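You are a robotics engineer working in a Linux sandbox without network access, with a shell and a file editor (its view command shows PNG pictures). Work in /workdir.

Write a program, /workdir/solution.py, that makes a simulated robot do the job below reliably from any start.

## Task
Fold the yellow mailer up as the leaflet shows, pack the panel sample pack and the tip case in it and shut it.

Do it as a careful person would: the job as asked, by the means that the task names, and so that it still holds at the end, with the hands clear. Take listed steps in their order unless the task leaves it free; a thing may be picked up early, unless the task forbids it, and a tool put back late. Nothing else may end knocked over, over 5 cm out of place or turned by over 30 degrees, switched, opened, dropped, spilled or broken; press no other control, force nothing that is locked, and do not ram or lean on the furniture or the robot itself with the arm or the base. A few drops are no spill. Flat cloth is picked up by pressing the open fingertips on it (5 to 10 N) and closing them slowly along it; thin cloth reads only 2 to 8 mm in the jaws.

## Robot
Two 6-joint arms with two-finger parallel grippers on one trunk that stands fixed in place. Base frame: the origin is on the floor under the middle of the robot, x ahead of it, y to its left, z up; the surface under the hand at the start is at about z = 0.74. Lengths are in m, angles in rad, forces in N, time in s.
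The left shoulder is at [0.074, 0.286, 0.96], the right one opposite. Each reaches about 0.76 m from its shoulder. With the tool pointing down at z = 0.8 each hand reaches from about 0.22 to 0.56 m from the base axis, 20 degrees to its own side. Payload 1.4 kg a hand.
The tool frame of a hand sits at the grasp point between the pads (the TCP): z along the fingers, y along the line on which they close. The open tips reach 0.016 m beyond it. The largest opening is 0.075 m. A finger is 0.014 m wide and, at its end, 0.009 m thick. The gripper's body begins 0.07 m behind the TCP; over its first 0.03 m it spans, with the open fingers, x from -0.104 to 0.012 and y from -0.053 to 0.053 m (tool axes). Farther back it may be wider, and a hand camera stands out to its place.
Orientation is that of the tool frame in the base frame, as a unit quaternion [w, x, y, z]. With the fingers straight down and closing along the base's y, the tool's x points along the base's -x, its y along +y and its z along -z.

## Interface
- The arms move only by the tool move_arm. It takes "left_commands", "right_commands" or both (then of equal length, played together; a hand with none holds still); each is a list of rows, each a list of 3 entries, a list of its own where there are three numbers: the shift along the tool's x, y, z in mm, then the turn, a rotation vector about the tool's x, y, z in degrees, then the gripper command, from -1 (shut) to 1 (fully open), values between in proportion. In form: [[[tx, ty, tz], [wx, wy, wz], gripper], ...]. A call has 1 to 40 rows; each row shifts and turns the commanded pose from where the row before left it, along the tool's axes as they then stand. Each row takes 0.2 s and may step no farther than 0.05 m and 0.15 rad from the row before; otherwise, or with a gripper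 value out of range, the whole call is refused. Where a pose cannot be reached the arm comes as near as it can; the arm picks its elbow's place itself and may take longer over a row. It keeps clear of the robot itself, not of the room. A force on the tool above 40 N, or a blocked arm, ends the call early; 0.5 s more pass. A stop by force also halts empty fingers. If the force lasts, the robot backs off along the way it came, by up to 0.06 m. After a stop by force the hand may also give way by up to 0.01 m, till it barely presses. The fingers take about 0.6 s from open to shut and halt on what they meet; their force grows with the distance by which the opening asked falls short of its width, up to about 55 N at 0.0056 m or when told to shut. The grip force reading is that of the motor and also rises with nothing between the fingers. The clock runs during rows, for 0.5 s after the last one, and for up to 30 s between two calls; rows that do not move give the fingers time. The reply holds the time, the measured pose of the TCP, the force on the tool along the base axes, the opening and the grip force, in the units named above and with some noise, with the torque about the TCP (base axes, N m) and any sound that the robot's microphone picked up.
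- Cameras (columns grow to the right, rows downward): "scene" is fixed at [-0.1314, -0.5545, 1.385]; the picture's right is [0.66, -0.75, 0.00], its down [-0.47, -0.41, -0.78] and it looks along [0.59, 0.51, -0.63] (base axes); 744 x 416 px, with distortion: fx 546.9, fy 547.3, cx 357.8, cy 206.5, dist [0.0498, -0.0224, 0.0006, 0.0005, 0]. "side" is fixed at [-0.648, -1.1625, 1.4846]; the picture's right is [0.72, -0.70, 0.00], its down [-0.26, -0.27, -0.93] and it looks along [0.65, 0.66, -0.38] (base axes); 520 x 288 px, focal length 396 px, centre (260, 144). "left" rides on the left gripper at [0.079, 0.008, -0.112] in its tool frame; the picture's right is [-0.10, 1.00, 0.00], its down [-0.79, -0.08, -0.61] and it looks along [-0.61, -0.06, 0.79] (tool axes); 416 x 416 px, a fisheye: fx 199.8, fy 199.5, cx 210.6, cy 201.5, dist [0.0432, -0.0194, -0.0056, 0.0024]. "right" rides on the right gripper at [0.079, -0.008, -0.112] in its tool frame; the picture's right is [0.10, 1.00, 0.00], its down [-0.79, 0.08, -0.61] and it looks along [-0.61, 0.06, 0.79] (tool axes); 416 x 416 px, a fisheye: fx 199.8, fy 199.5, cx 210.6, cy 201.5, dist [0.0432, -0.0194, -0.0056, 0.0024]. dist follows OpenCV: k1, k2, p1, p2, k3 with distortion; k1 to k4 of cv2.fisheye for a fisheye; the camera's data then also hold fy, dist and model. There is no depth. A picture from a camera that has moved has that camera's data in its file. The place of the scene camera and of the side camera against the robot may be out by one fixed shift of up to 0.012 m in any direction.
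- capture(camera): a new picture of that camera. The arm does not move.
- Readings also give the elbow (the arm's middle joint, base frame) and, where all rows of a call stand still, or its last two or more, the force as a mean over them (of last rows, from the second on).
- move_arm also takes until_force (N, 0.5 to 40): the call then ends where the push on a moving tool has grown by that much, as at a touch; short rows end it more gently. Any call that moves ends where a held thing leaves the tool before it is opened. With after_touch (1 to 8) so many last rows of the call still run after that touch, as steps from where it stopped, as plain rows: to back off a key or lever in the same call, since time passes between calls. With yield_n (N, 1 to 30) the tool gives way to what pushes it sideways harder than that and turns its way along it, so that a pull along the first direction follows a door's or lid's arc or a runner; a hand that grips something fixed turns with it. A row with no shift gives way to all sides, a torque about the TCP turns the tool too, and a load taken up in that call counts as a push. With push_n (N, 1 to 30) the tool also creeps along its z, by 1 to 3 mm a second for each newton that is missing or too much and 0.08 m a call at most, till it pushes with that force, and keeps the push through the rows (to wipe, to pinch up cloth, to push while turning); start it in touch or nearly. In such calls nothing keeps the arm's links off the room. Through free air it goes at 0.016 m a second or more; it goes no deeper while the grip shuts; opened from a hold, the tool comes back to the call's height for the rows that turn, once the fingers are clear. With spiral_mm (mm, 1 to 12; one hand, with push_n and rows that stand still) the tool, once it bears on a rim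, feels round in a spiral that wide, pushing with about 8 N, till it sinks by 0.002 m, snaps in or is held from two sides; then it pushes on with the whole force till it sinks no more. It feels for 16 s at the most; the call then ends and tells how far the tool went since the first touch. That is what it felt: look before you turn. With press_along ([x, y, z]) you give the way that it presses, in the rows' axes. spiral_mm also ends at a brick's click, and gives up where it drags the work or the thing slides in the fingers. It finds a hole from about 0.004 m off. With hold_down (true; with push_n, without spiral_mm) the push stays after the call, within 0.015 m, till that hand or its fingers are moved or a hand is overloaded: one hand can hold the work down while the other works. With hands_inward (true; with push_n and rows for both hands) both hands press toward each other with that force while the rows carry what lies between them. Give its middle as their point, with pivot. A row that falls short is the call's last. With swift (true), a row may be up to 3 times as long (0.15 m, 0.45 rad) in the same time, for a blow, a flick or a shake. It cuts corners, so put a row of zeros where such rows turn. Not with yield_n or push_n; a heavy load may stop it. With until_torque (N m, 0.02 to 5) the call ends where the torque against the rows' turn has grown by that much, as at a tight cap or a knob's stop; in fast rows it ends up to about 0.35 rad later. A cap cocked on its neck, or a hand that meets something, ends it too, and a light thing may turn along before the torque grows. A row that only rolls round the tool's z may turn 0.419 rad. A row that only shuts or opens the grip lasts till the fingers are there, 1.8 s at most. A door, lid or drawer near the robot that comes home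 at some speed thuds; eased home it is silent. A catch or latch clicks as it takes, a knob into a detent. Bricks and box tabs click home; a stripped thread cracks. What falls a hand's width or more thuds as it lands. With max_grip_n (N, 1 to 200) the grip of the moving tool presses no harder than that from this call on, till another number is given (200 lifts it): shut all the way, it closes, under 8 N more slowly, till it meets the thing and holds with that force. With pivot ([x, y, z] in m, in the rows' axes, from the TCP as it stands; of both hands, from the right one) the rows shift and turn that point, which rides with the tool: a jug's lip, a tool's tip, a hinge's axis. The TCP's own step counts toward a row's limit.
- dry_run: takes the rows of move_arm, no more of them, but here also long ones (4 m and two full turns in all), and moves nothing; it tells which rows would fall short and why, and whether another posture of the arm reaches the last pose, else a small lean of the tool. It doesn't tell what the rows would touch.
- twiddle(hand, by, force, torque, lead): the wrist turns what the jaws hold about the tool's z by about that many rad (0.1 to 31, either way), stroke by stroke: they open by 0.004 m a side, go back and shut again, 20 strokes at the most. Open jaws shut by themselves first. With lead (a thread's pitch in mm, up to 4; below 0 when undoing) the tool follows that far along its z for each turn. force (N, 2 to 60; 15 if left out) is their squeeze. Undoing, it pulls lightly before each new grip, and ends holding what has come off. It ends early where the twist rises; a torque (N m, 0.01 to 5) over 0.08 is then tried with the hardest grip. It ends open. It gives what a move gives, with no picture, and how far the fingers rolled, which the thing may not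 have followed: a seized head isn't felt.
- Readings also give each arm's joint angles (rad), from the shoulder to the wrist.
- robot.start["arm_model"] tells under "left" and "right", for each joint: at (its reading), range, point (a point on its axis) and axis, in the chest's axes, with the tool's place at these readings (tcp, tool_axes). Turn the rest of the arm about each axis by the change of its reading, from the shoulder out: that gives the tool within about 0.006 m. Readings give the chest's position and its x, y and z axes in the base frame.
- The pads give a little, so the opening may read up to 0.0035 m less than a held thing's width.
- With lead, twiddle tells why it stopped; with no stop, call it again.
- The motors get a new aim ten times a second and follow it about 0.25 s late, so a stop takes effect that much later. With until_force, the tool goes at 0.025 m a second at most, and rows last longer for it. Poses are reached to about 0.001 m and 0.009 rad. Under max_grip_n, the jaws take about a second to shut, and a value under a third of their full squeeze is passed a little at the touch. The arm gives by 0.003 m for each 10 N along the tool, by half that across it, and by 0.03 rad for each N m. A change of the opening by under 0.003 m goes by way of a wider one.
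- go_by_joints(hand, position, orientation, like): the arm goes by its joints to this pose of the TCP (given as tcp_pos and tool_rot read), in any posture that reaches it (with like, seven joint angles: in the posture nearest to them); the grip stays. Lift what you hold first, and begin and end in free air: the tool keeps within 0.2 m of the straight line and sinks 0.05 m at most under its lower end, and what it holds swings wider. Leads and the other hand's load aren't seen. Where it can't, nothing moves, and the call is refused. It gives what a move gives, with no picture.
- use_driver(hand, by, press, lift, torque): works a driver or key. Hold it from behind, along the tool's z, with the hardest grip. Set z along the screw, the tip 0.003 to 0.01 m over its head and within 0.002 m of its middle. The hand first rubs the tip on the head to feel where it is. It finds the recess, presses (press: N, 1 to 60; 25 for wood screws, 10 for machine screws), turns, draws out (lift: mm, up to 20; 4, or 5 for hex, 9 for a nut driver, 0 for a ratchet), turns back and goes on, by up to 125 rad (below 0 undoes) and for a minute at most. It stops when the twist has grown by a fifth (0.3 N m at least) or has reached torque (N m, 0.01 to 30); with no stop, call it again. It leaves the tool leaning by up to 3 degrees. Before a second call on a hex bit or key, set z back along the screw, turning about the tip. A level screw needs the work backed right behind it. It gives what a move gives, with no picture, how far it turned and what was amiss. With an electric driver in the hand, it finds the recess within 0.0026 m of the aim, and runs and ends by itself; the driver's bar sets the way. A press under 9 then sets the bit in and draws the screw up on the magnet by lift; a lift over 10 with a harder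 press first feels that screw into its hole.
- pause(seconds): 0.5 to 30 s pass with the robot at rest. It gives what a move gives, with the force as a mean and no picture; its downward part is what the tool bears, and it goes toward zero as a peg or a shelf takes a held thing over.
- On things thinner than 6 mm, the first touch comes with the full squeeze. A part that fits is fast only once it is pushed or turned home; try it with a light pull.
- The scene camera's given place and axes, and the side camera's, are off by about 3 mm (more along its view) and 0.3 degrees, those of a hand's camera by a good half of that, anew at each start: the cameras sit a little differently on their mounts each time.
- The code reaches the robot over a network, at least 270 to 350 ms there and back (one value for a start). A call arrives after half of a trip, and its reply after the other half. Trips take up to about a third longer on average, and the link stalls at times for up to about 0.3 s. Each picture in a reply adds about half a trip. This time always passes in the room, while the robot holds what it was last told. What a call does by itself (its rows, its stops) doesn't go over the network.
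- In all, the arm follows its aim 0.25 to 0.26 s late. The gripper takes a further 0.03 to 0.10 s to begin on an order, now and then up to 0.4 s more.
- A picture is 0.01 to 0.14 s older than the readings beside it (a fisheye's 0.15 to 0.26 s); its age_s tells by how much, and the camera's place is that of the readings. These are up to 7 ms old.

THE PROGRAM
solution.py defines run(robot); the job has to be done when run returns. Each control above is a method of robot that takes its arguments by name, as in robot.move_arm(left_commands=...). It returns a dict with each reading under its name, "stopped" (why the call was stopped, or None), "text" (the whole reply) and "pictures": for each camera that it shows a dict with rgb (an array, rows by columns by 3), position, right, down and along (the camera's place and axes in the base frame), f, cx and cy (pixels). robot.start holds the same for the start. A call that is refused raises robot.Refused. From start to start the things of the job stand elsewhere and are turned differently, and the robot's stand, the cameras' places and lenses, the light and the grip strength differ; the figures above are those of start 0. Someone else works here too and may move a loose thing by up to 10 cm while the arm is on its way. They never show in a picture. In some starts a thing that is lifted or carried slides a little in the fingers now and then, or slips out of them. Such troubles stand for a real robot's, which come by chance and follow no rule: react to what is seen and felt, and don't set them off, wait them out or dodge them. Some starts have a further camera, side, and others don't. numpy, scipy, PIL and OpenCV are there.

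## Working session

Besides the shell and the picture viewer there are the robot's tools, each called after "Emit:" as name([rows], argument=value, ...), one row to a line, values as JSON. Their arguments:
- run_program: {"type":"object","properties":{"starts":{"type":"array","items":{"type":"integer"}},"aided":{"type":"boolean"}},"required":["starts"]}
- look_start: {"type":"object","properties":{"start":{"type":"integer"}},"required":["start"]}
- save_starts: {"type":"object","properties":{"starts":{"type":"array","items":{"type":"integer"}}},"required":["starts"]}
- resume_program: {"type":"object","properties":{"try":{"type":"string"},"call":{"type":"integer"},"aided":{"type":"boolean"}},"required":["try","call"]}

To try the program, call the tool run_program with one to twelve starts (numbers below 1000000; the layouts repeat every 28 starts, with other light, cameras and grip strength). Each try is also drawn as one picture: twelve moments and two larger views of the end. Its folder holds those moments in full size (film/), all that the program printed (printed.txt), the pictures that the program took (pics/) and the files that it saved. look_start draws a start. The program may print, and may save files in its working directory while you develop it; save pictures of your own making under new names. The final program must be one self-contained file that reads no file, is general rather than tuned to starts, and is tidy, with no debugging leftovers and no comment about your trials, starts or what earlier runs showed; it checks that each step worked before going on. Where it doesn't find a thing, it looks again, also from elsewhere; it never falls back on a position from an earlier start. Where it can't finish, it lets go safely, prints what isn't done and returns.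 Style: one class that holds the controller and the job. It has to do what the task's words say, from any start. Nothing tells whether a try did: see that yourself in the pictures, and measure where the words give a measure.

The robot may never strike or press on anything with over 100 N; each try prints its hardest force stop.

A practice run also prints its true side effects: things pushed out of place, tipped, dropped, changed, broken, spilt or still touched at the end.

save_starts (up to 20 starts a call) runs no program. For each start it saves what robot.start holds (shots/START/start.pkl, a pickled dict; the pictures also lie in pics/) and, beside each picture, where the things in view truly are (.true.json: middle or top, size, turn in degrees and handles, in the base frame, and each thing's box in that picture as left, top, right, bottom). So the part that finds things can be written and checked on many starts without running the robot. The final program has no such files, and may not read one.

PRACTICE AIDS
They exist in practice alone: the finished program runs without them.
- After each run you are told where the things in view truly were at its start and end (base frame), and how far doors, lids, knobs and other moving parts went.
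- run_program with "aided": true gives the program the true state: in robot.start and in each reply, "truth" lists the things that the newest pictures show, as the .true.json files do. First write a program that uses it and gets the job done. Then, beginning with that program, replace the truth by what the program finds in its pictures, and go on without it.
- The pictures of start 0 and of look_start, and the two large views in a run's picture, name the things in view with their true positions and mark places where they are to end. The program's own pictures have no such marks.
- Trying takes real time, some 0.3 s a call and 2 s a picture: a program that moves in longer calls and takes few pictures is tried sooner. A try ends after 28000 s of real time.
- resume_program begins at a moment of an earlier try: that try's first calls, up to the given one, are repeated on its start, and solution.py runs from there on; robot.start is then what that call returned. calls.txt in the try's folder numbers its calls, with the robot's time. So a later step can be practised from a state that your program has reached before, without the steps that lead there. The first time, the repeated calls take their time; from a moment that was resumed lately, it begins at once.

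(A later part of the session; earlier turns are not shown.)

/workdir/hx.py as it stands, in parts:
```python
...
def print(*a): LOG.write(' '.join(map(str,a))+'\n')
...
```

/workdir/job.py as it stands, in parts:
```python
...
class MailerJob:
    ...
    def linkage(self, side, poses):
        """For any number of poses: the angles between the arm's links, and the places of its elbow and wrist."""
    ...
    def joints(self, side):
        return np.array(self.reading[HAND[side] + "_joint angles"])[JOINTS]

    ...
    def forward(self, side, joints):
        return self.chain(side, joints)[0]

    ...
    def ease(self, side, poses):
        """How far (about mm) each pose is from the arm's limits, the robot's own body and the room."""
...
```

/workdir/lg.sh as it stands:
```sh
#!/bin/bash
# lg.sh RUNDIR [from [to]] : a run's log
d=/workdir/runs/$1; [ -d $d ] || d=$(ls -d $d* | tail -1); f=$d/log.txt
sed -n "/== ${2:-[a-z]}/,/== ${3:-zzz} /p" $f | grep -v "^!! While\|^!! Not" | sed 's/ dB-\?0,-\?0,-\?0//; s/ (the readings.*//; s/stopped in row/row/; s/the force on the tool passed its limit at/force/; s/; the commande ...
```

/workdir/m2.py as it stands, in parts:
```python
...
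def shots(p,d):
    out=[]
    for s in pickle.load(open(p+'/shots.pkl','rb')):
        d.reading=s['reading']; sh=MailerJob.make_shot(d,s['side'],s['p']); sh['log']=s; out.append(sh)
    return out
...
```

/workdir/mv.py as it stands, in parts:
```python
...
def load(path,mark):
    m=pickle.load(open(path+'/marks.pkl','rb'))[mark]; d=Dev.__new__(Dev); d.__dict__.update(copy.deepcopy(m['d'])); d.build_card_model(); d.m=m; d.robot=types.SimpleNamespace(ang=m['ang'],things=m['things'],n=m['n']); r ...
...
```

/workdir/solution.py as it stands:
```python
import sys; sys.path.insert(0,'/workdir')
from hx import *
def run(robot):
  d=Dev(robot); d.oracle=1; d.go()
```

View /workdir/runs/083_start1/film.png

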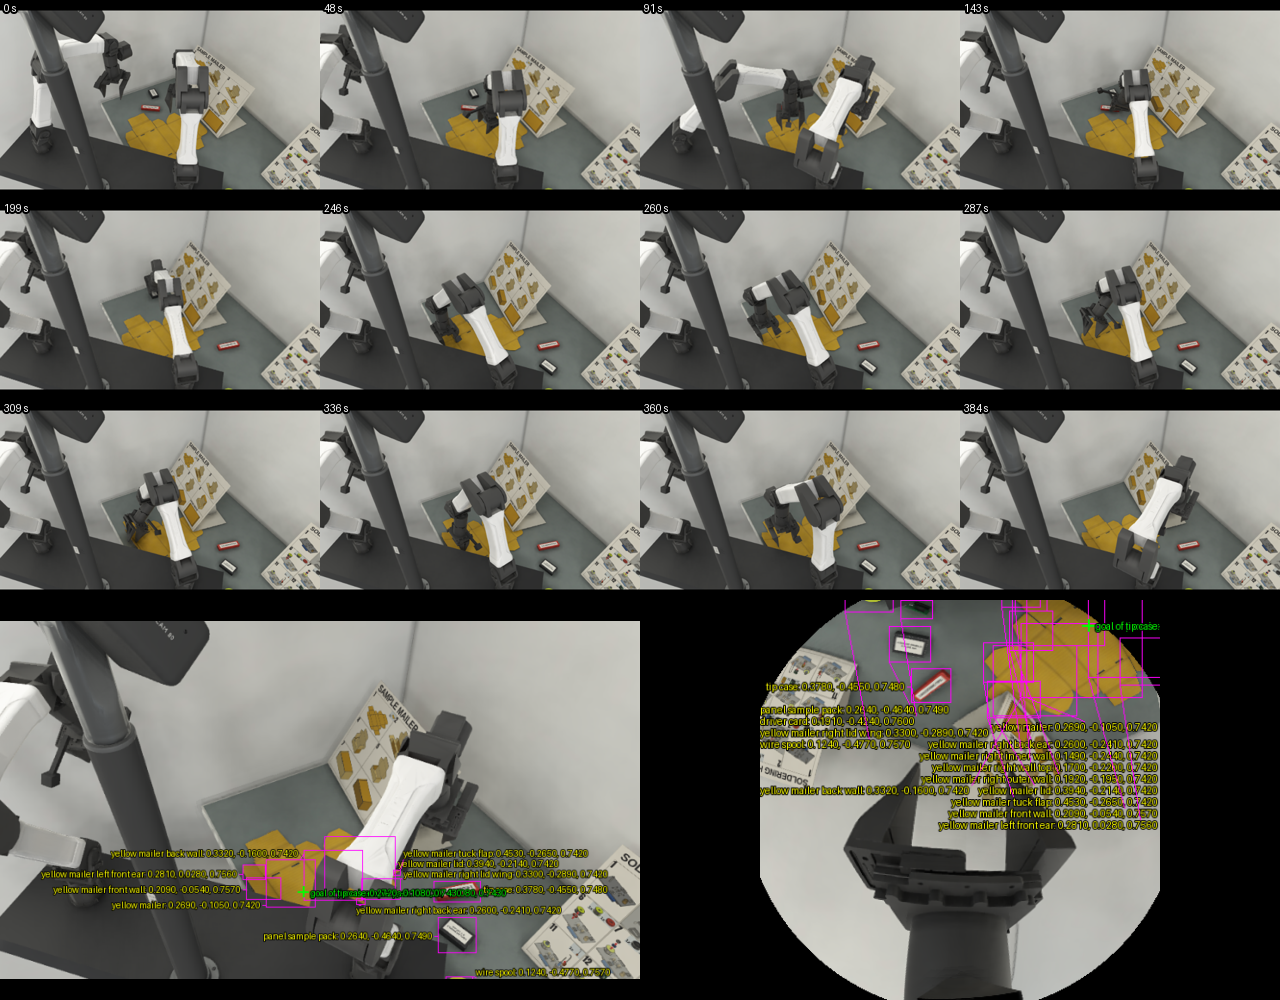

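```bash
cd /workdir; for d in runs/083_start*; do echo $d $(stat -c '%y' $d/solution.py | cut -c12-19) $(stat -c '%y' $d/log.txt | cut -c12-19) $(ls -tr $d/pics | head -1 | xargs -I{} stat -c '%y' $d/pics/{} | cut -c12-19) $(wc -l < $d/calls.txt) $(grep -c capture $d/calls.txt); done; cat mock.py; cat mv.py
```

```text
runs/083_start1 14:16:34 14:22:30 00:00:00 189 69
runs/083_start12 14:16:08 14:43:04 00:00:00 684 283
runs/083_start13 14:16:06 14:20:33 00:00:00 103 38
runs/083_start19 14:16:10 14:17:36 00:00:00 31 12
runs/083_start24 14:16:35 14:40:03 00:00:00 662 267
runs/083_start27 14:16:32 14:21:57 00:00:00 146 66
runs/083_start5 14:16:32 14:20:03 00:00:00 78 28
runs/083_start9 14:16:05 14:22:11 00:00:00 197 72
"dry run of the whole job with perfect moves: mock.py RUNDIR MARK [start] [until]"
from hx import *
class Mock:
    def __init__(s,d): s.d=d; s.n=0; s.things={}; s.ang={}; s.pose={k:d.forward(k,d.joints(k)) for k in HAND}
    def move_arm(s,left_commands=None,right_commands=None,**kw):
        d=s.d; side=-1 if left_commands else 1; r=dict(d.reading); r['stopped']=None; r['text']='click'; r={k:v for k,v in r.items() if 'reach' not in k}; s.n+=1; worst=0
        q=d.joints(side); s.pose[side]=d.command[side]
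        rows=left_commands or right_commands
        for t,w,g in rows:
            assert np.linalg.norm(t)<=50 and np.radians(np.linalg.norm(w))<=.15,(t,w)
        q,miss=d.posture(side,d.command[side],0)
        if miss>2: r['text']+=' short by %.3f m and 0 rad'%(miss/1000); print('  short',side,round(miss),[f.name for f in traceback.extract_stack()[-6:-2]])
        full=np.array(r[HAND[side]+'_joint angles'],float); full[JOINTS]=q; r[HAND[side]+'_joint angles']=full
        st=[f for f in traceback.extract_stack()]; names=[f.name for f in st]
        h=d.holding.get(side,(None,))[0]; w=2.7
        if 'grip_wall' in names or h=='wall': w=9
        if 'lever_front' in names: w=55
        if 'pick' in names: w=ITEMS[s.item][1]
        if h in ITEMS: w=ITEMS[h][1]
        r[HAND[side]+'_gripper_width']=max(d.opening[side],w)/1000; return r
    def pause(s,seconds): return s.d.reading
class M(Dev):
    def look(s,side): return 1
    def sight_item(s,side,name): return 0
    def pick(s,name,*a): s.robot.item=name; super().pick(name,*a)
    def nudge(s,*a):
        print('nudge',super().nudge(*a)); raise SystemExit
    def note(s,tag='',side=None,*a):
        if not side: print('   ',tag,'cpu%.0f'%time.process_time())
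    hist=[]
    def mark(s,n):
        LOG.write(n+' ')
        if n in ('ct','rfw','ffw','flfe','frfe','rlw','ptc','psp','ftf','flw','sl','end'): s.hist.append((s.state.copy(),dict(s.items)))
    def tell(s,*a): pass
    def save(s): pass
    def carry(s,side,way): print('    carry',side,s.holding[side],way[-1].round()); super().carry(side,way)
if __name__=='__main__':
    m=pickle.load(open(f'runs/{sys.argv[1]}/marks.pkl','rb'))[sys.argv[2]]; d=M.__new__(M); d.__dict__.update(dict(locked=set(),moves=dict.fromkeys(ITEMS,0),clicks=0,holding={},packed=set(),explored=True,cleared=False)); d.__dict__.update(m['d']); d.build_card_model(); d.robot=Mock(d)
    d.go(*sys.argv[3:])
    from mv import draw,tile
    T=[]
    for st,it in d.hist: d.state,d.items=st,it; T.append(draw(d))
    tile(T[:12],4)
"map views: mv.py RUN mark"
from hx import *
def load(path,mark):
    m=pickle.load(open(path+'/marks.pkl','rb'))[mark]; d=Dev.__new__(Dev); d.__dict__.update(copy.deepcopy(m['d'])); d.build_card_model(); d.m=m; d.robot=types.SimpleNamespace(ang=m['ang'],things=m['things'],n=m['n']); return d
def draw(d,boxes=(),k=2):
    im=np.zeros(d.clutter.shape+(3,),'u1'); im[d.support>0]=(90,120,100); im[d.clutter<0]=(200,200,200); im=cv2.resize(im,None,fx=k,fy=k,interpolation=0)
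    px=lambda q:np.int32(((np.asarray(q)[...,:2]-MAP_CORNER)/MAP_STEP+.5)*k)
    for n,o in d.walls: t=np.array([-n[1],n[0]]); cv2.line(im,px(n*o+t*2000),px(n*o-t*2000),(255,0,255))
    for nm,P in d.items.items(): cv2.fillPoly(im,[px(apply(P,np.array([(1,1,0),(-1,1,0),(-1,-1,0),(1,-1,0)])*ITEMS[nm]/2))],(255,0,0) if nm[0]=='t' else (0,0,255))
    for st,col in ((d.state,(255,220,0)),*boxes):
        F=d.panel_frames(st)
        for i,pn in enumerate(PANELS.values()): cv2.polylines(im,[px(apply(d.box(st)@F[i],np.c_[pn[3],np.zeros(len(pn[3]))]))],True,col)
    cv2.line(im,px((165,-440)),px((165,440)),(0,255,255))
    return np.ascontiguousarray(im.transpose(1,0,2)[::-1,::-1])
def tile(T,n=3):
    while len(T)%n: T.append(T[0]*0)
    cv2.imwrite('v/a.png',np.vstack([np.hstack(T[i:i+n]) for i in range(0,len(T),n)])[...,::-1])
if __name__=='__main__':
    T=[]
    for mark in sys.argv[2:]:
      for p in sorted(glob.glob(f'runs/{sys.argv[1]}*')):
        d=load(p,mark); T.append(draw(d)); o=p[5:]+' '+mark
        for nm,P in d.items.items():
            t=d.m['things']['tip case' if nm[0]=='t' else 'panel sample pack']; g=getattr(d,'gauge',np.zeros(4))
            o+=f" {nm} {P[:2,3]+g[:2]-np.array(t['centre'][:2])*1000} {(np.degrees(np.arctan2(P[1,0],P[0,0]))-t['yaw']+90)%180-90:.0f}"
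        print(o,[(round(np.degrees(np.arctan2(n[1],n[0]))),round(v)) for n,v in d.walls])
    tile(T)
```

```bash
cd /workdir && for s in 5 13; do echo "#### $s"; W=150 ./lg.sh 083_start$s fm; done; W=150 ./lg.sh 083_start24 sl; W=150 ./lg.sh 083_start12 fbw ffw; cat src/b_kin.py
```

```text
#### 5
== fm call 0 t 0
gauge [ 0.2  3.5  1.3 -0.1] box [ 461.8 -113.5  738.7 -164.9] {'sample pack': array([520.1,  65. ]), 'tip case': array([577.9, 107.4])}
 end #45 
== ct call 45 t 107
stage sample pack -106 -> 19 [ 395. -480.] #45 
picked w43.6 g28 #54 -102,-158,7 ln41,-29 F9,1,11 
down w43.6 g28 #61 156,330,10 ln-16,-45 F-1,-1,2 
nudged w0.1 g36 #72 -160,-205,7 ln39,27 F7,-1,5 
== ct2 call 78 t 196
== ct3 call 78 t 196
== end call 78 t 196
#### 13
== fm call 0 t 0
gauge [-5.7 -2.1 -1.3 -0.5] box [ 314.7 -199.9  741.3 -169.5] {'sample pack': array([584.4, -84.2]), 'tip case': array([619.2,  31.1])}
 end #45 
== ct call 45 t 108
stage sample pack -90 -> 11 [515.  90.] #45 
picked w44.4 g30 #52 -282,-70,6 ln17,-44 F5,-4,0 
down w44.4 g30 #58 -250,-247,8 ln25,-42 F3,-3,1 
stage tip case -116 -> -12 [545.  15.] #61 
== ct2 call 68 t 175
stage tip case -107 -> -12 [545.  15.] #70 
== ct3 call 77 t 209
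stage tip case -105 -> -5 [545.  45.] #79 
picked w25.1 g28 #88 -313,-183,7 ln46,-14 F1,1,2 
down w24.8 g28 #96 -244,-182,16 ln41,34 F4,4,8 
== end call 103 t 266
== sl call 608 t 1150
placed w8.6 g50 #613 86,-17,34 ln-1,-40 F1,-3,7 
room shut 26 [ 413. -113.  742.  -91.] #613 
e75 w31.3 g0 #626 -1,38,163 ln25,-9 F4,0,17 dB2,6,3 lid=10 tuck=96
e48 w31.9 g2 #628 -5,33,151 ln29,-32 F7,-2,17 dB2,6,3 tilt4 lid=16 tuck=116
e36 w31.4 g0 #632 -2,-25,104 ln31,-33 F-2,-2,3 dB1,9,3 tilt15 lid=68 tuck=98
e25 w31.3 g0 #634 0,-30,86 ln34,-43 F1,-2,5 dB1,10,3 tilt18 lid=78 tuck=95
e16 w32.5 g0 #636 -4,-28,83 ln26,-16 F2,-5,2 dB-4,38,4 lid=75 tuck=92
pressed w62.5 g0 #640 -4,-44,68 ln26,-2 F1,-1,3 dB-4,48,4 lid=71
 end #643 lid=47 tuck=66
== sl2 call 643 t 1209
  STOP#649 row 2 (left hand): force 53 N
== sl3 call 653 t 1238
  STOP#658 row 3 (left hand): force 49 N
== end call 662 t 1264
== fbw call 137 t 284
astride w19.6 g8 #144 52,-64,27 ln-1,3 F0,-6,5 dB4,21,4 F=40
front w16.4 g60 #148 52,-64,27 ln-1,3 F-2,-4,20 dB3,22,4 
== fbw2 call 153 t 340
  STOP#160 row 15 (right hand): the held thing left the tool
astride w3.8 g4 #161 54,-47,29 ln-1,-1 F-2,-2,1 dB3,8,1 F=88
front w2.6 g21 #165 55,-42,25 ln-1,-3 F-2,1,12 dB4,13,2 
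placed w2.5 g20 #171 50,-57,23 ln3,-7 F-9,-7,26 F=83
placed w2.5 g20 #175 50,-59,23 ln3,-7 F-5,-1,21 
placed w2.5 g21 #179 51,-59,23 ln2,-7 F-8,-6,24 
room book 5 [ 320. -138.  741.  281.] #179 
pinned w0.4 g46 #187 -60,98,3 ln-40,19 F-9,1,19 
swing106 w3.1 g23 #189 55,39,127 ln1,15 F-5,-10,9 dB4,42,2 tilt74 B=74 F=32
swing112 w3.4 g24 #191 55,42,127 ln1,16 F-4,-10,12 dB4,43,2 tilt75 
swing118 w3.2 g24 #193 55,42,126 ln1,19 F-6,-11,16 dB4,42,2 tilt74 F=36
swing124 w3.1 g25 #195 56,41,124 ln1,21 F-7,-12,19 dB4,41,2 tilt73 F=41
swing130 w2.9 g60 #197 56,38,121 ln1,24 F-7,-12,20 dB5,39,3 tilt70 B=70 F=46
left w2.2 g60 #201 53,74,131 ln2,14 F-2,-1,17 dB3,63,2 tilt94 B=94 F=11
swing128 w2.2 g60 #203 52,85,131 ln2,11 F-1,3,11 dB3,70,2 tilt102 B=102 F=-2
swing134 w2.2 g60 #205 51,141,102 ln2,2 F1,-6,4 dB1,98,1 tilt136 B=136 F=-43
swing140 w2.2 g60 #207 50,150,95 ln2,2 F-1,-2,7 dB1,103,1 tilt144 B=138 lid=7 F=-52
swing144 w2.2 g60 #209 51,158,91 ln2,1 F0,-5,8 dB1,108,1 tilt151 be+=-3 lid=12 F=-59
swing148 w2.2 g60 #211 51,166,84 ln2,1 F-1,-5,9 dB1,113,1 tilt159 lid=19 F=-67
swing92 w2.2 g60 #215 53,45,131 ln2,-40 F-2,4,0 dB5,60,0 tilt89 B=88 be+=-1 lid=7 F=-39
swing55 w2.2 g60 #218 50,14,121 ln1,-39 F3,-1,13 dB4,46,-3 tilt78 B=78 F=-29 o-=-3
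swing30 w2.2 g60 #220 55,-74,64 ln2,-11 F1,-1,1 dB6,-17,1 tilt21 B=70 F=58 o-=2
swing6 w2.2 g60 #222 55,-90,23 ln2,-1 F0,-1,19 dB5,-32,0 F=88
placed w2.2 g60 #225 50,-58,23 ln2,-1 F0,-1,19 
placed w2.2 g60 #229 48,-53,23 ln0,3 F0,-1,19 F=93
room front 16 [ 302. -126.  741.  292.] #229 
 end #233 B=72 F=53
== ffw call 233 t 542

    # ------------------------------------------------------------------ kinematics

    def read_arm(self, model):
        chest = frame(np.array(self.reading["chest axes"]).T, np.array(self.reading["chest position"]) * 1000)
        axes = np.array(model["axis"])[JOINTS] @ chest[:3, :3].T
        hand = frame(Rotation.from_matrix(np.array(model["tool_axes"]).T).as_matrix(), np.array(model["tcp"]) * 1000)
        return {"zero": np.array(model["at"])[JOINTS], "range": np.array(model["range"])[JOINTS],
                "points": apply(chest, np.array(model["point"])[JOINTS] * 1000),
                "axes": axes / np.linalg.norm(axes, axis=1)[:, None], "hand": chest @ hand}

    def linkage(self, side, poses):
        """For any number of poses: the angles between the arm's links, and the places of its elbow and wrist."""
        arm = self.arms[side]
        foot, shoulder, elbow, knuckle, cross, flange = arm["points"]
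        wrist = flange + arm["axes"][5] * ((cross - flange) @ arm["axes"][5])
        upper, fore, last = (np.linalg.norm(v) for v in (elbow - shoulder, knuckle - elbow, wrist - knuckle))
        wrist = poses[..., :3, :3] @ apply(inverse(arm["hand"]), wrist) + poses[..., :3, 3]
        bearing = np.arctan2(wrist[..., 1] - foot[1], wrist[..., 0] - foot[0])
        out = np.stack([np.cos(bearing), np.sin(bearing), 0 * bearing], -1)
        left, pointing = np.cross(UP, out), poses[..., :3, 2]
        pitch = np.arctan2((pointing * out).sum(-1), -pointing[..., 2]) - np.pi / 2
        shoulder = foot + out * np.linalg.norm((shoulder - foot)[:2]) + UP * (shoulder - foot)[2]
        far = ((wrist - shoulder) * out).sum(-1) - last * np.cos(pitch)
        high = (wrist - shoulder)[..., 2] - last * np.sin(pitch)
        span = np.hypot(far, high)
        bend = np.arccos(np.clip((span ** 2 - upper ** 2 - fore ** 2) / (2 * upper * fore), -1, 1))
        rise = np.arctan2(high, far) + np.arctan2(fore * np.sin(bend), upper + fore * np.cos(bend))
        back = np.cross(left, pointing)
        roll = np.arctan2(-(poses[..., :3, 1] * back).sum(-1), (poses[..., :3, 0] * back).sum(-1))
        angles = [bearing, rise, bend, pitch - rise + bend, np.arcsin((pointing * left).sum(-1)), roll]
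        elbow = shoulder + upper * (out * np.cos(rise)[..., None] + UP * np.sin(rise)[..., None])
        return np.stack(angles, -1), elbow, wrist

    def postures(self, side, poses):
        """Joint angles for any number of poses, whether or not they are within the joints' ranges."""
        arm = self.arms[side]
        if "signs" not in arm:
            arm["angles"] = self.linkage(side, arm["hand"])[0]
            nudged = np.array([self.forward(side, arm["zero"] + .02 * step) for step in np.eye(6)])
            arm["signs"] = np.sign(np.diag(self.linkage(side, nudged)[0] - arm["angles"]))
        return arm["zero"] + arm["signs"] * (self.linkage(side, poses)[0] - arm["angles"])

    def joints(self, side):
        return np.array(self.reading[HAND[side] + "_joint angles"])[JOINTS]

    def chain(self, side, joints):
        """Pose of the TCP, and the points and axes of the joints."""
        arm, pose, points, axes = self.arms[side], np.eye(4), [], []
        for point, axis, angle in zip(arm["points"], arm["axes"], joints - arm["zero"]):
            points.append(pose[:3, :3] @ point + pose[:3, 3])
            axes.append(pose[:3, :3] @ axis)
            rotation = turn(axis * angle)
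            pose = pose @ frame(rotation, point - rotation @ point)
        return pose @ arm["hand"], np.array(points), np.array(axes)

    def forward(self, side, joints):
        return self.chain(side, joints)[0]

    def solve(self, side, goal, joints, margin=0.03):
        """Joint angles nearest to a pose, and by how much (about mm) they miss it."""
        low, high = self.arms[side]["range"].T
        miss = np.inf
        for _ in range(40):
            pose, points, axes = self.chain(side, joints)
            error = np.r_[goal[:3, 3] - pose[:3, 3], 200 * turn_vector(goal[:3, :3] @ pose[:3, :3].T)]
            before, miss = miss, np.linalg.norm(error)
            if miss < 0.02 or abs(before - miss) < 0.01:
                break
            jacobian = np.vstack([np.cross(axes, pose[:3, 3] - points).T, 200 * axes.T])
            step = np.linalg.solve(jacobian.T @ jacobian + 30 * np.eye(6), jacobian.T @ error)
            joints = np.clip(joints + step * min(1, 0.4 / np.abs(step).max()), low + margin, high - margin)
        return joints, miss

    def weight_torques(self, side, joints):
        pose, points, axes = self.chain(side, joints)
        middles = [(points[1] + points[2]) / 2, (points[2] + points[3]) / 2, (points[3] + points[4]) / 2,
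                   points[5], apply(pose, (-44, 0, -90))]
        torques = np.zeros(6)
        for link, (mass, middle) in enumerate(zip((1.5, 1.0, .45, .4, .6), middles), 2):
            lever = (middle - points[:link]) / 1000
            torques[:link] -= 9.8 * mass * (axes[:link, 0] * lever[:, 1] - axes[:link, 1] * lever[:, 0])
        return torques

    def arm_errors(self, side, joints, torques, state):
        """By how much the joints truly stand beyond their readings, and how the arm's foot is displaced."""
        errors, foot = state[ARM[side]], self.arms[side]["points"][0]
        tilt = turn(errors[21:24])
        return (errors[:6] + errors[6:12] * torques + errors[12:18] * (joints - (.6 * side, .9, 1.4, 1, 1.57, 0)),
                frame(tilt, foot + errors[18:21] - tilt @ foot))

    def corrected(self, side, joints, torques, state):
        beyond, foot = self.arm_errors(side, joints, torques, state)
        return foot @ self.forward(side, joints + beyond)

    def true_pose(self, side):
        joints = self.joints(side)
        return self.corrected(side, joints, self.weight_torques(side, joints), self.state)

    def box(self, state=None):
        return planar(*(self.state if state is None else state)[BOX])

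    def where(self, side, across=0.0):
        """Place of the fingertips in the box frame."""
        return apply(inverse(self.box()) @ self.true_pose(side), (0, across, TIP))
```

```bash
cd /workdir && cat runs/083_start19/calls.txt | head -32 | tr '\n' ';'; ls runs/083_start19/film; python3 - <<'E'
import cv2,numpy as np,glob
f=sorted(glob.glob('runs/083_start19/film/*'))
im=[cv2.imread(f[i]) for i in (0,2,3,4)]
cv2.imwrite('v/m.png',np.vstack([np.hstack(im[:2]),np.hstack(im[2:])]))
E
```

```text
1 4.0 s move_arm;2 6.5 s move_arm;3 6.9 s capture;4 10.8 s move_arm;5 11.2 s capture;6 13.9 s move_arm;7 14.3 s capture;8 18.1 s move_arm;9 20.4 s move_arm;10 20.9 s capture;11 24.5 s move_arm;12 24.8 s capture;13 27.5 s move_arm;14 27.9 s capture;15 31.4 s move_arm;16 33.8 s move_arm;17 34.1 s capture;18 37.7 s move_arm;19 38.1 s capture;20 40.8 s move_arm;21 41.2 s capture;22 44.7 s move_arm;23 47.0 s move_arm;24 47.3 s capture;25 49.8 s move_arm;26 50.2 s capture;27 53.7 s move_arm;28 54.1 s capture;29 67.0 s move_arm;30 70.0 s move_arm;31 72.5 s move_arm;00_0s.png
01_7s.png
02_14s.png
03_21s.png
04_28s.png
05_34s.png
06_41s.png
07_47s.png
08_54s.png
09_67s.png
10_73s.png
11_73s.png
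```

View /workdir/v/m.png

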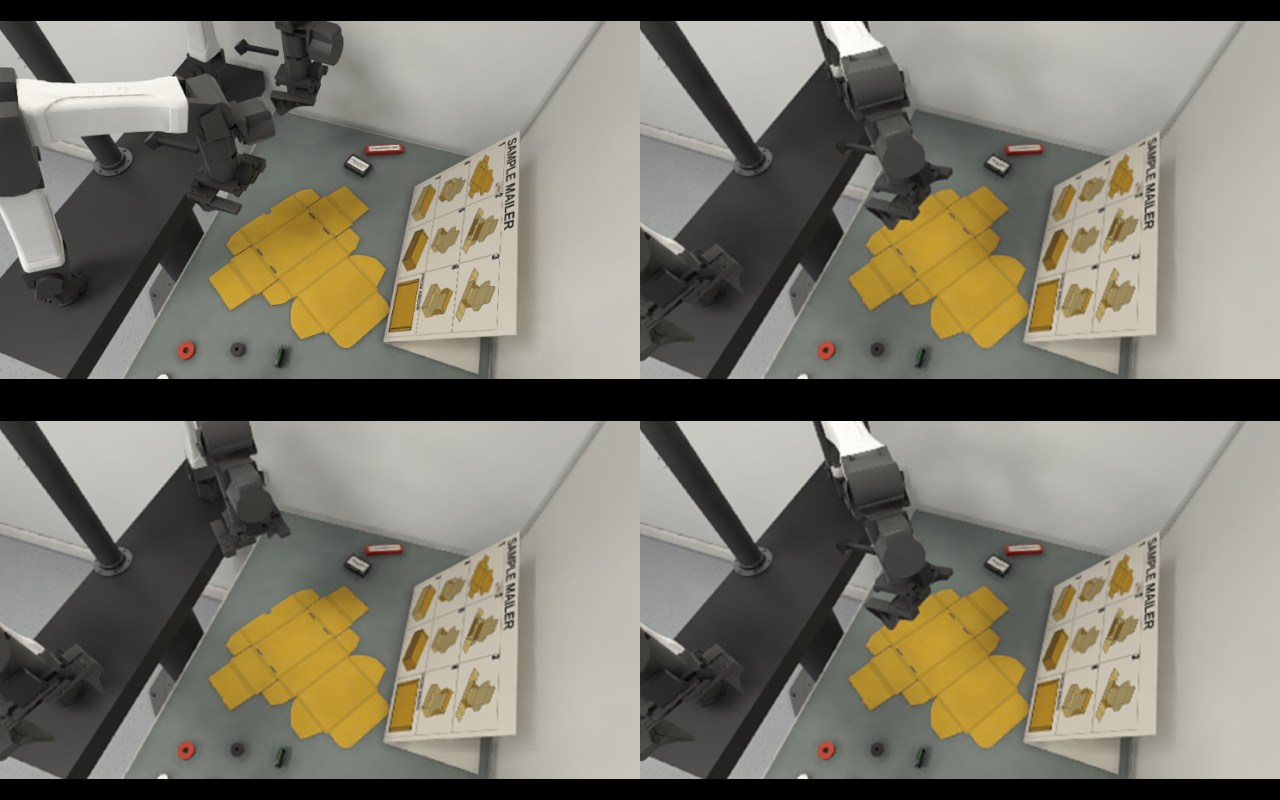

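```bash
cd /workdir && cat src/c_card.py src/d_cam.py
```

```text
    # ------------------------------------------------------------------ model of the card

    def build_card_model(self):
        """A map of the blank's panels, samples along their edges and samples of their faces."""
        self.panel_map = np.full((800, 900), -1, np.int16)
        for i, (_, _, _, outline) in enumerate(PANELS.values()):
            cv2.fillPoly(self.panel_map, [np.int32(np.round((np.array(outline) + (225, 120)) * 2))], i)
        outlines = [(i, panel[3]) for i, panel in enumerate(PANELS.values())]
        owners, points, normals = [], [], []
        for i, outline in outlines:
            corners = np.array(outline, float)
            spin = np.sign(cv2.contourArea(corners.astype("f4"), True))
            for a, b in zip(corners, np.roll(corners, -1, 0)):
                length = np.linalg.norm(b - a)
                count = int(length / 6 + .3)
                for k in range(count):
                    owners.append(i)
                    points.append([*(a + (b - a) * (k + .5) / count), CARD / 2])
                    normals.append([spin * (b - a)[1] / length, -spin * (b - a)[0] / length, 0])
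        cut = list(self.panel_at(np.array(points) + np.array(normals)) < 0)
        for x, outward in ((79.3, 1), (83.7, -1), (-79.3, -1), (-83.7, 1)):
            for y in (-35, -29, -23, 23, 29, 35):
                owners.append(0)
                points.append([x, y, CARD / 2])
                normals.append([outward, 0, 0])
                cut.append(True)
        self.edge_owner, self.edge_point = np.array(owners), np.array(points)
        self.edge_normal, self.edge_cut = np.array(normals, float), np.array(cut)
        self.edge_slot = (self.edge_owner == 0) & self.edge_cut & (np.abs(self.edge_point[:, 1]) < 40)
        grid = np.array([(x, y, CARD / 2) for x in np.arange(-204, 205, 17) for y in np.arange(-106, 270, 17)])
        self.face_point = grid[self.panel_at(grid) >= 0]
        self.face_owner = self.panel_at(self.face_point)

    def panel_at(self, flat):
        column, row = np.int32(np.round((np.clip(flat[..., :2], (-224, -119), (224, 279)) + (225, 120)) * 2)).T
        return self.panel_map[row, column].T

    def panel_frames(self, state):
        """For each panel, the map from the flat blank to the box frame."""
        frames = [np.eye(4)]
        for (parent, way, crease, _), angle in zip(list(PANELS.values())[1:], state[FOLD + 1:]):
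            rotation = turn(np.radians(angle) * np.array([way[1], -way[0], 0]))
            pivot = np.array([way[0] * crease, way[1] * crease, CARD / 2])
            frames.append(frames[INDEX[parent]] @ frame(rotation, pivot - rotation @ pivot))
        return np.array(frames)

    @staticmethod
    def folded(frames, owners, flat):
        return np.einsum("nij,nj->ni", frames[owners, :3, :3], flat) + frames[owners, :3, 3]

    def first_hit(self, frames, eye, points, skip):
        """Share of the way from the eye to each point at which the sight line meets card."""
        rotations = frames[:, :3, :3]
        eyes = np.einsum("pji,pj->pi", rotations, eye - frames[:, :3, 3])
        rays = np.einsum("pji,nj->pni", rotations, points - eye)
        share = (CARD / 2 - eyes[:, None, 2]) / (rays[..., 2] + 1e-9)
        panels = np.arange(len(frames))[:, None]
        meets = (self.panel_at(eyes[:, None] + share[..., None] * rays) == panels) & (share > 0) & (panels != skip)
        return np.where(meets, share, np.inf).min(0)

    def angle(self, name):
        return self.state[FOLD + INDEX[name]]

    def loosen(self, index, spread, value=None):
        """Forget how well one entry of the state is known, and perhaps set it."""
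        if value is not None:
            self.state[index] = value
            self.cov[index], self.cov[:, index] = 0, 0
        self.cov[index, index] += spread ** 2

    def expect(self, name, angle, spread):
        self.loosen(FOLD + INDEX[name], spread, angle)

    def box_may_have_moved(self, shift, yaw):
        for offset, spread in ((0, shift), (1, shift), (3, yaw)):
            self.loosen(BOX.start + offset, spread)

    # ------------------------------------------------------------------ pictures

    def snap(self, side):
        return self.make_shot(side, self.robot.capture(camera=HAND[side])["pictures"][HAND[side]])

    def make_shot(self, side, picture):
        """A hand camera's picture with all that is needed to measure in it."""
        joints = self.joints(side)
        axes = Rotation.from_matrix(np.c_[picture["right"], picture["down"], picture["along"]]).as_matrix()
        self.mounts[side].append(inverse(self.forward(side, joints)) @ frame(axes, np.array(picture["position"]) * 1000))
        rgb = picture["rgb"].astype("f4")
        shot = {"side": side, "joints": joints, "torques": self.weight_torques(side, joints), "rgb": rgb,
                "lens": picture, "mount": self.mount(side), "error": np.zeros(6)}
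        shot["hidden"] = self.robot_mask(shot)
        chroma = np.minimum(rgb[..., 0], rgb[..., 1]) - rgb[..., 2]
        shot["card"] = (chroma > .3 * rgb.max(2) + 6) & (rgb[..., 0] > rgb[..., 1])
        shot["yellow"] = cv2.GaussianBlur(chroma, (0, 0), .6) / (np.median(chroma[shot["card"]]) if shot["card"].any() else 100)
        return shot

    def mount(self, side):
        mounts = np.array(self.mounts[side])
        return frame(Rotation.from_matrix(mounts[:, :3, :3]).mean().as_matrix(), mounts[:, :3, 3].mean(0))

    def camera(self, shot, state=None, error=None):
        """True pose of a picture's camera in the base frame."""
        state = self.state if state is None else state
        side = shot["side"]
        hand = self.corrected(side, shot["joints"], shot["torques"], state)
        error = state[ARM[side]][24:] + (shot["error"] if error is None else error)
        return hand @ shot["mount"] @ frame(turn(error[3:]), error[:3])

    @staticmethod
    def project(shot, points):
        """Pixels of points given in the camera's frame."""
        lens = shot["lens"]
        radius = np.hypot(points[..., 0], points[..., 1]) + 1e-9
        theta = np.minimum(np.arctan2(radius, points[..., 2]), 1.35)
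        scale = theta * np.polyval([*lens["dist"][::-1], 1], theta ** 2) / radius
        return points[..., :2] * scale[..., None] * (lens["f"], lens["fy"]) + (lens["cx"], lens["cy"])

    @staticmethod
    def lookup(image, pixels):
        column = np.clip(np.rint(pixels[..., 0]), 0, image.shape[1] - 1).astype(int)
        return image[np.clip(np.rint(pixels[..., 1]), 0, image.shape[0] - 1).astype(int), column]

    @staticmethod
    def hand_parts(side, opening):
        """Corners of the convex parts of a hand, in its tool frame."""
        def slabs(*levels):
            return np.array([(x, y, z) for xs, ys, z in levels for x in xs for y in ys], float)
        parts = []
        for sign in (1, -1):
            near, mid, far = (sign * (opening / 2 + np.array([0, t])) for t in (5, 17, 23))
            parts.append(slabs(((-7, 6), near, TIP), ((-45, 10), mid, -35)))
            parts.append(slabs(((-45, 10), mid, -35), ((-85, 12), far, -68)))
        parts.append(slabs(((-104, 12), (-53, 53), -70), ((-104, 12), (-53, 53), -100)))
        parts.append(slabs(((-76, -12), (-32, 32), -100), ((-76, -12), (-32, 32), -215)))
        lens = (-8 * side - 14, -8 * side + 14)
        parts.append(slabs(((-20, 96), lens, -105), ((-20, 96), lens, -138)))
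        return parts

    def robot_mask(self, shot):
        """Pixels that show the robot's hands or lie outside the lens's circle."""
        side, (rows, columns) = shot["side"], shot["rgb"].shape[:2]
        mask = np.ones((rows, columns), "u1")
        cv2.circle(mask, (columns // 2, rows // 2), int(.54 * rows), 0, -1)
        cv2.rectangle(mask, (0, 0), (columns - 1, rows - 1), 1, 3)
        width = {s: self.reading[HAND[s] + "_gripper_width"] * 1000 for s in HAND}
        parts = [apply(inverse(shot["mount"]), part) for part in self.hand_parts(side, width[side])[:6]]
        view, points = inverse(self.camera(shot)), self.chain(-side, self.joints(-side))[1]
        parts += [apply(view @ self.true_pose(-side), part) for part in self.hand_parts(-side, width[-side])]
        ball = np.vstack([np.eye(3), -np.eye(3)]) * 48
        parts += [apply(view, np.vstack([points[k] + ball, points[k + 1] + ball])) for k in (1, 2, 3, 4)]
        parts += [apply(view, lattice((-90, 170), (y, y + 110), (790, 848)).reshape(-1, 3)) for y in range(-440, 440, 110)]
        for part in parts:
            dense = np.vstack([(part[:, None] * t + part[None] * (1 - t)).reshape(-1, 3) for t in (0, .25, .5)])
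            dense = dense[dense[:, 2] > .2 * np.linalg.norm(dense, axis=1)]
            if len(dense):
                cv2.fillConvexPoly(mask, cv2.convexHull(np.int32(self.project(shot, dense))), 1)
        return cv2.dilate(mask, np.ones((5, 5), "u1")) > 0

    # ------------------------------------------------------------------ fitting the card to pictures

    def seen_edges(self, shot, state, error=None):
        """The edge samples that a picture should show: panels, flat places, pixels, outward normals."""
        view = inverse(self.camera(shot, state, error)) @ self.box(state)
        eye, frames, owners = inverse(view)[:3, 3], self.panel_frames(state), self.edge_owner
        rotations = frames[owners, :3, :3]
        sight = eye - self.folded(frames, owners, self.edge_point)
        distance = np.linalg.norm(sight, axis=1)
        sight = np.einsum("nji,nj->ni", rotations, sight / distance[:, None])
        flat = self.edge_point + np.sign(sight[:, 2:]) * UP * CARD / 2
        points = self.folded(frames, owners, flat)
        outward = np.einsum("nij,nj->ni", rotations, self.edge_normal)
        along = np.cross(rotations[:, :, 2], outward)
        pixels = self.project(shot, apply(view, points))
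        tangent = self.project(shot, apply(view, points + .1 * along)) - pixels
        normal = np.c_[-tangent[:, 1], tangent[:, 0]] / (np.linalg.norm(tangent, axis=1)[:, None] + 1e-9)
        normal *= np.sign(((self.project(shot, apply(view, points + .1 * outward)) - pixels) * normal).sum(1))[:, None]
        covered = self.first_hit(frames, eye, points - outward, owners) < 1
        backed = np.isfinite(self.first_hit(frames, eye, points + 3 * outward, owners))
        dark_rim = self.edge_cut & ((self.edge_normal * sight).sum(1) * CARD * shot["lens"]["f"] / distance > .8)
        good = ~covered & (~backed | dark_rim | self.edge_slot) & (np.abs(sight[:, 2]) > .13)
        good &= ~self.lookup(shot["hidden"], pixels) & (points[:, 2] > -1)
        return owners[good], flat[good], pixels[good], normal[good]

    def edge_strength(self, shot, pixels, normals, reach):
        """Offsets along the normals, and how sharply the yellow ends at each of them."""
        offsets = np.arange(-reach - 1, reach + 1.01, .5)
        line = (pixels[:, None] + offsets[None, :, None] * normals[:, None]).astype("f4")
        yellow = cv2.remap(shot["yellow"], line[..., 0], line[..., 1], cv2.INTER_LINEAR)
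        drop = (yellow[:, :-4] - yellow[:, 4:]) * (yellow[:, :-4] > .35)
        return offsets[2:-2], np.where(self.lookup(shot["hidden"], line[:, 2:-2]), 0, drop)

    def silhouette(self, shot, state):
        """Points of the box frame that should look like card (+1) and points that should not (-1)."""
        frames, eye = self.panel_frames(state), (inverse(self.box(state)) @ self.camera(shot, state))[:3, 3]
        owners, points, normals = self.edge_owner[::3], self.edge_point[::3], self.edge_normal[::3]
        beside = self.folded(frames, owners, points + 7 * normals)
        bare = np.isinf(self.first_hit(frames, eye, beside, -1)) & (beside[:, 2] > -1)
        within = np.vstack([self.folded(frames, owners, points - 6 * normals)[bare],
                            self.folded(frames, self.face_owner[::3], self.face_point[::3])])
        return np.vstack([within, beside[bare]]), np.r_[np.ones(len(within)), -np.ones(bare.sum())]

    def search(self, shot, shift, yaw):
        """The state with the box where its outline fits a picture best, and a score of that fit."""
        points, signs = self.silhouette(shot, self.state)
        evidence = cv2.GaussianBlur(np.where(shot["hidden"], 0, 2 * shot["card"] - 1).astype("f4"), (0, 0), 1.5)
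        view, state = inverse(self.camera(shot)), self.state.copy()
        shifts, yaws = (size * np.arange(-(reach // size), reach // size + 1) for reach, size in ((shift, 24), (yaw, 10)))
        score = lambda places: self.lookup(evidence, self.project(shot, apply(view @ planar(*places.T), points))) @ signs
        state[BOX], best = self.refine(score, state[BOX] + lattice(shifts, shifts, 0, yaws).reshape(-1, 4), np.array([24.0, 24, 0, 10]))
        return state, best / len(points)

    @staticmethod
    def refine(score, places, step):
        """From a coarse grid of places (x, y, z, yaw), close in on the one that scores best."""
        for _ in range(6):
            scores = np.concatenate([score(part) for part in np.array_split(places, len(places) // 2000 + 1)])
            best, step = places[np.argsort(-scores)[:12]], step / 2
            places = best[:, None] + step * lattice((-1, 0, 1), (-1, 0, 1), 0, (-1, 0, 1)).reshape(-1, 4)
            places = np.unique(places.reshape(-1, 4), axis=0)
        return best[0], scores.max()

    def fit(self, shot, start=None):
        """Update the state from the card's edges in a picture. Gives the share of edges found."""
        for index, spread in zip(range(SHOT.start, SHOT.stop), SHOT_SPREAD):
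            self.loosen(index, spread, 0)
        free = np.r_[ARM[shot["side"]], SHOT, BOX, FOLD + 1:len(self.state)]
        spreads, prior = np.sqrt(np.diag(self.cov)), np.linalg.inv(self.cov)
        state, information, found = (self.state if start is None else start).copy(), prior, 0.0
        state[SHOT] = 0
        for widest in (20, 14, 10, 7, 5, 3, 3):
            owners, flat, pixels, normals = self.seen_edges(shot, state, state[SHOT])
            if len(owners) < 12:
                return 0.0
            jacobian = np.zeros((len(owners), len(state)))
            points = self.folded(self.panel_frames(state), owners, flat)
            view = inverse(self.camera(shot, state, state[SHOT])) @ self.box(state)
            for index in free:
                nudged, step = state.copy(), 1e-3 * spreads[index]
                nudged[index] += step
                if index > FOLD:
                    moved = apply(view, self.folded(self.panel_frames(nudged), owners, flat))
                else:
                    moved = apply(inverse(self.camera(shot, nudged, nudged[SHOT])) @ self.box(nudged), points)
                jacobian[:, index] = ((self.project(shot, moved) - pixels) * normals).sum(1) / step
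            reach = np.clip(2 + 3 * np.sqrt(((jacobian @ self.cov) * jacobian).sum(1)), 3, widest)
            offsets, drop = self.edge_strength(shot, pixels, normals, widest)
            weighted = np.minimum(drop, .3 + .3 * drop) * np.maximum(1 - .6 * (offsets / reach[:, None]) ** 2, 0)
            weighted[np.abs(offsets) > reach[:, None]] = 0
            best = np.clip(weighted.argmax(1), 2, len(offsets) - 3)[:, None] + np.arange(-2, 3)
            near = np.maximum(np.take_along_axis(drop, best, 1), 0) ** 3 + 1e-9
            miss, strong = (near * offsets[best]).sum(1) / near.sum(1), weighted.max(1) > .1
            change = np.zeros(len(state))
            for _ in range(5):
                weights = strong / (1 + ((miss - jacobian @ change) / np.maximum(.7, reach / 4)) ** 2) / 1.5 ** 2
                information = prior + (jacobian.T * weights) @ jacobian
                change = np.linalg.solve(information, jacobian.T @ (weights * miss) + prior @ (self.state - state))
            state += change
            found = np.mean(strong & (np.abs(miss - jacobian @ change) < 1.2))
        if found > .5:
            cov = np.linalg.inv(information)
            self.state, self.cov, shot["error"] = state, (cov + cov.T) / 2, state[SHOT].copy()
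        return found
```

```bash
cd /workdir && cat > q.py <<'E'
from mv import *
S=pickle.load(open('runs/083_start27/shots.pkl','rb'))
d=load('runs/083_start27','fm2')
for s in S[6:21]:
    d.reading=s['reading']; sd=s['side']; P=d.forward(sd,d.joints(sd)); a,e,w=d.linkage(sd,P)
    print(s['n'],sd,P[:3,3],'x',P[:3,0].round(2),'z',P[:3,2].round(2),'el',e,'wr',w,d.joints(sd).round(2),round(d.ease(sd,P)))
print(d.arms[-1]['range'],d.arms[-1]['points'])
for r in sorted(glob.glob('runs/08[23]*')):
    try: d=load(r,'ct')
    except: continue
    print(r,[(round(np.degrees(np.arctan2(n[1],n[0]))),round(v)) for n,v in d.walls])
E
python3 q.py
```

```text
17 1 [ 241.  -169.6  915.2] x [-0.8 -0.6 -0.1] z [ 0.   0.1 -1. ] el [  70.2 -292.4 1223.3] wr [ 272.7 -151.2 1083.3] [ 0.6 -0.   2.1  1.   1.5 -0.1] 52
19 1 [ 238.7 -169.6  866.7] x [-0.8  0.6  0. ] z [ 0.   0.1 -1. ] el [  61.6 -299.1 1222.8] wr [ 269.7 -209.2 1031.3] [ 0.4 -0.1  2.4  0.8  1.5  1.1] 74
21 1 [ 241.  -160.   865.3] x [ 0.5 -0.9 -0.1] z [-0.   0.1 -1. ] el [  60.4 -298.8 1222.7] wr [ 220.  -134.8 1034.1] [ 0.8 -0.1  2.4  0.8  1.5 -1.3] 74
23 1 [ 274.8 -206.6  833.1] x [ 0.3 -0.8 -0.5] z [-0.2  0.4 -0.9] el [ 104. -288. 1222.] wr [ 294.8 -236.2 1001.4] [ 0.3  0.1  2.3  0.8  1.1 -1.7] 37
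25 1 [ 289.1 -210.9  839.8] x [-0.7 -0.6 -0.5] z [ 0.4  0.3 -0.9] el [  29.3 -309.6 1218.3] wr [ 257.6 -237.3 1006.9] [ 0.3 -0.2  2.6  0.2  1.4 -0.4] 29
27 1 [ 206.1 -128.   833.6] x [-0.8  0.5 -0.3] z [ 0.2 -0.3 -0.9] el [  86.6 -262.7 1222. ] wr [ 204.8 -101.9 1003.6] [0.9 0.1 2.3 0.8 1.9 1.5] 31
29 1 [ 305.3 -151.1  831.1] x [-0.6  0.8 -0. ] z [ 0.5  0.4 -0.8] el [  59.9 -299.9 1222.7] wr [ 251.  -246.7  963.5] [ 0.3 -0.1  2.8 -0.2  1.3  1.2] 24
33 -1 [199.9 -71.1 921.2] x [-0.4  0.9 -0. ] z [ 0. -0. -1.] el [ 122.9  133.5 1170.9] wr [ 214.5 -104.8 1089.3] [1.2 0.6 1.2 1.3 1.6 0.1] 26
35 -1 [ 223.  -148.1  874.7] x [ 0.8  0.6 -0. ] z [ 0. -0. -1.] el [ 117.5   81.5 1124.6] wr [ 183.7 -165.4 1041.2] [ 1.3  0.9  0.9  1.2  1.6 -1.2] 24
37 -1 [ 225.1 -153.5  872.7] x [-1.  -0.2 -0. ] z [ 0. -0. -1.] el [ 155.9   94.  1122.7] wr [ 264.6 -137.  1039.4] [1.1 0.9 0.9 1.2 1.6 1.4] 23
39 -1 [ 179.  -152.5  846. ] x [-0.9 -0.1 -0.3] z [ 0.3  0.1 -0.9] el [ 109.4   78.5 1123.3] wr [ 164.6 -164.1 1017.1] [1.4 0.9 1.  1.2 1.9 1.5] 29
41 -1 [ 178.  -159.5  844.2] x [-0.9  0.1 -0.3] z [ 0.3  0.  -0.9] el [ 109.3   81.8 1127.4] wr [ 166.3 -165.1 1015.8] [1.3 0.9 1.1 1.1 1.9 1.3] 31
43 -1 [ 178.  -159.5  844.2] x [-0.9  0.1 -0.3] z [ 0.3  0.  -0.9] el [ 109.3   81.8 1127.4] wr [ 166.3 -165.1 1015.8] [1.3 0.9 1.1 1.1 1.9 1.3] 31
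45 -1 [ 178.  -159.5  844.2] x [-0.9  0.1 -0.3] z [ 0.3  0.  -0.9] el [ 109.3   81.8 1127.4] wr [ 166.3 -165.1 1015.8] [1.3 0.9 1.1 1.1 1.9 1.3] 31
48 -1 [ 176.9 -155.9  951. ] x [-0.9  0.1 -0.3] z [ 0.3  0.  -0.9] el [ 110.1   82.2 1127.6] wr [ 166.8 -158.9 1122.7] [1.3 0.9 0.7 1.5 1.9 1.3] -6
[[-2.6  3. ]
 [-1.5  2.1]
 [ 0.   3.1]
 [-1.5  1.5]
 [ 0.   3.1]
 [-2.1  2.1]] [[  59.   299.8  918.5]
 [  72.5  285.   959.4]
 [ 144.9  206.  1200.7]
 [ 315.3   20.2 1192.8]
 [ 342.4   -9.2 1119. ]
 [ 315.9   19.8 1083.5]]
runs/082_start0 [(-89, 750), (-39, 814), (44, 509)]
runs/082_start19 [(90, 398), (-89, 755), (-27, 926), (1, 894)]
runs/082_start2 [(-89, 750), (-24, 785), (45, 408)]
runs/082_start23 [(-90, 750), (-30, 784), (44, 459)]
runs/082_start24 [(-90, 750), (-34, 891), (37, 642), (46, 547)]
runs/082_start3 [(-90, 750), (-51, 875), (43, 460)]
runs/083_start1 [(-87, 749), (-40, 813), (-30, 785), (43, 508)]
runs/083_start12 [(-89, 750), (-44, 830), (-20, 743), (45, 457)]
runs/083_start13 [(-89, 751), (-41, 879), (45, 511)]
runs/083_start24 [(-88, 755), (-33, 896), (45, 555)]
runs/083_start5 [(-90, 750), (-42, 863), (43, 511)]
runs/083_start9 [(-86, 748), (-31, 793), (44, 505)]
```

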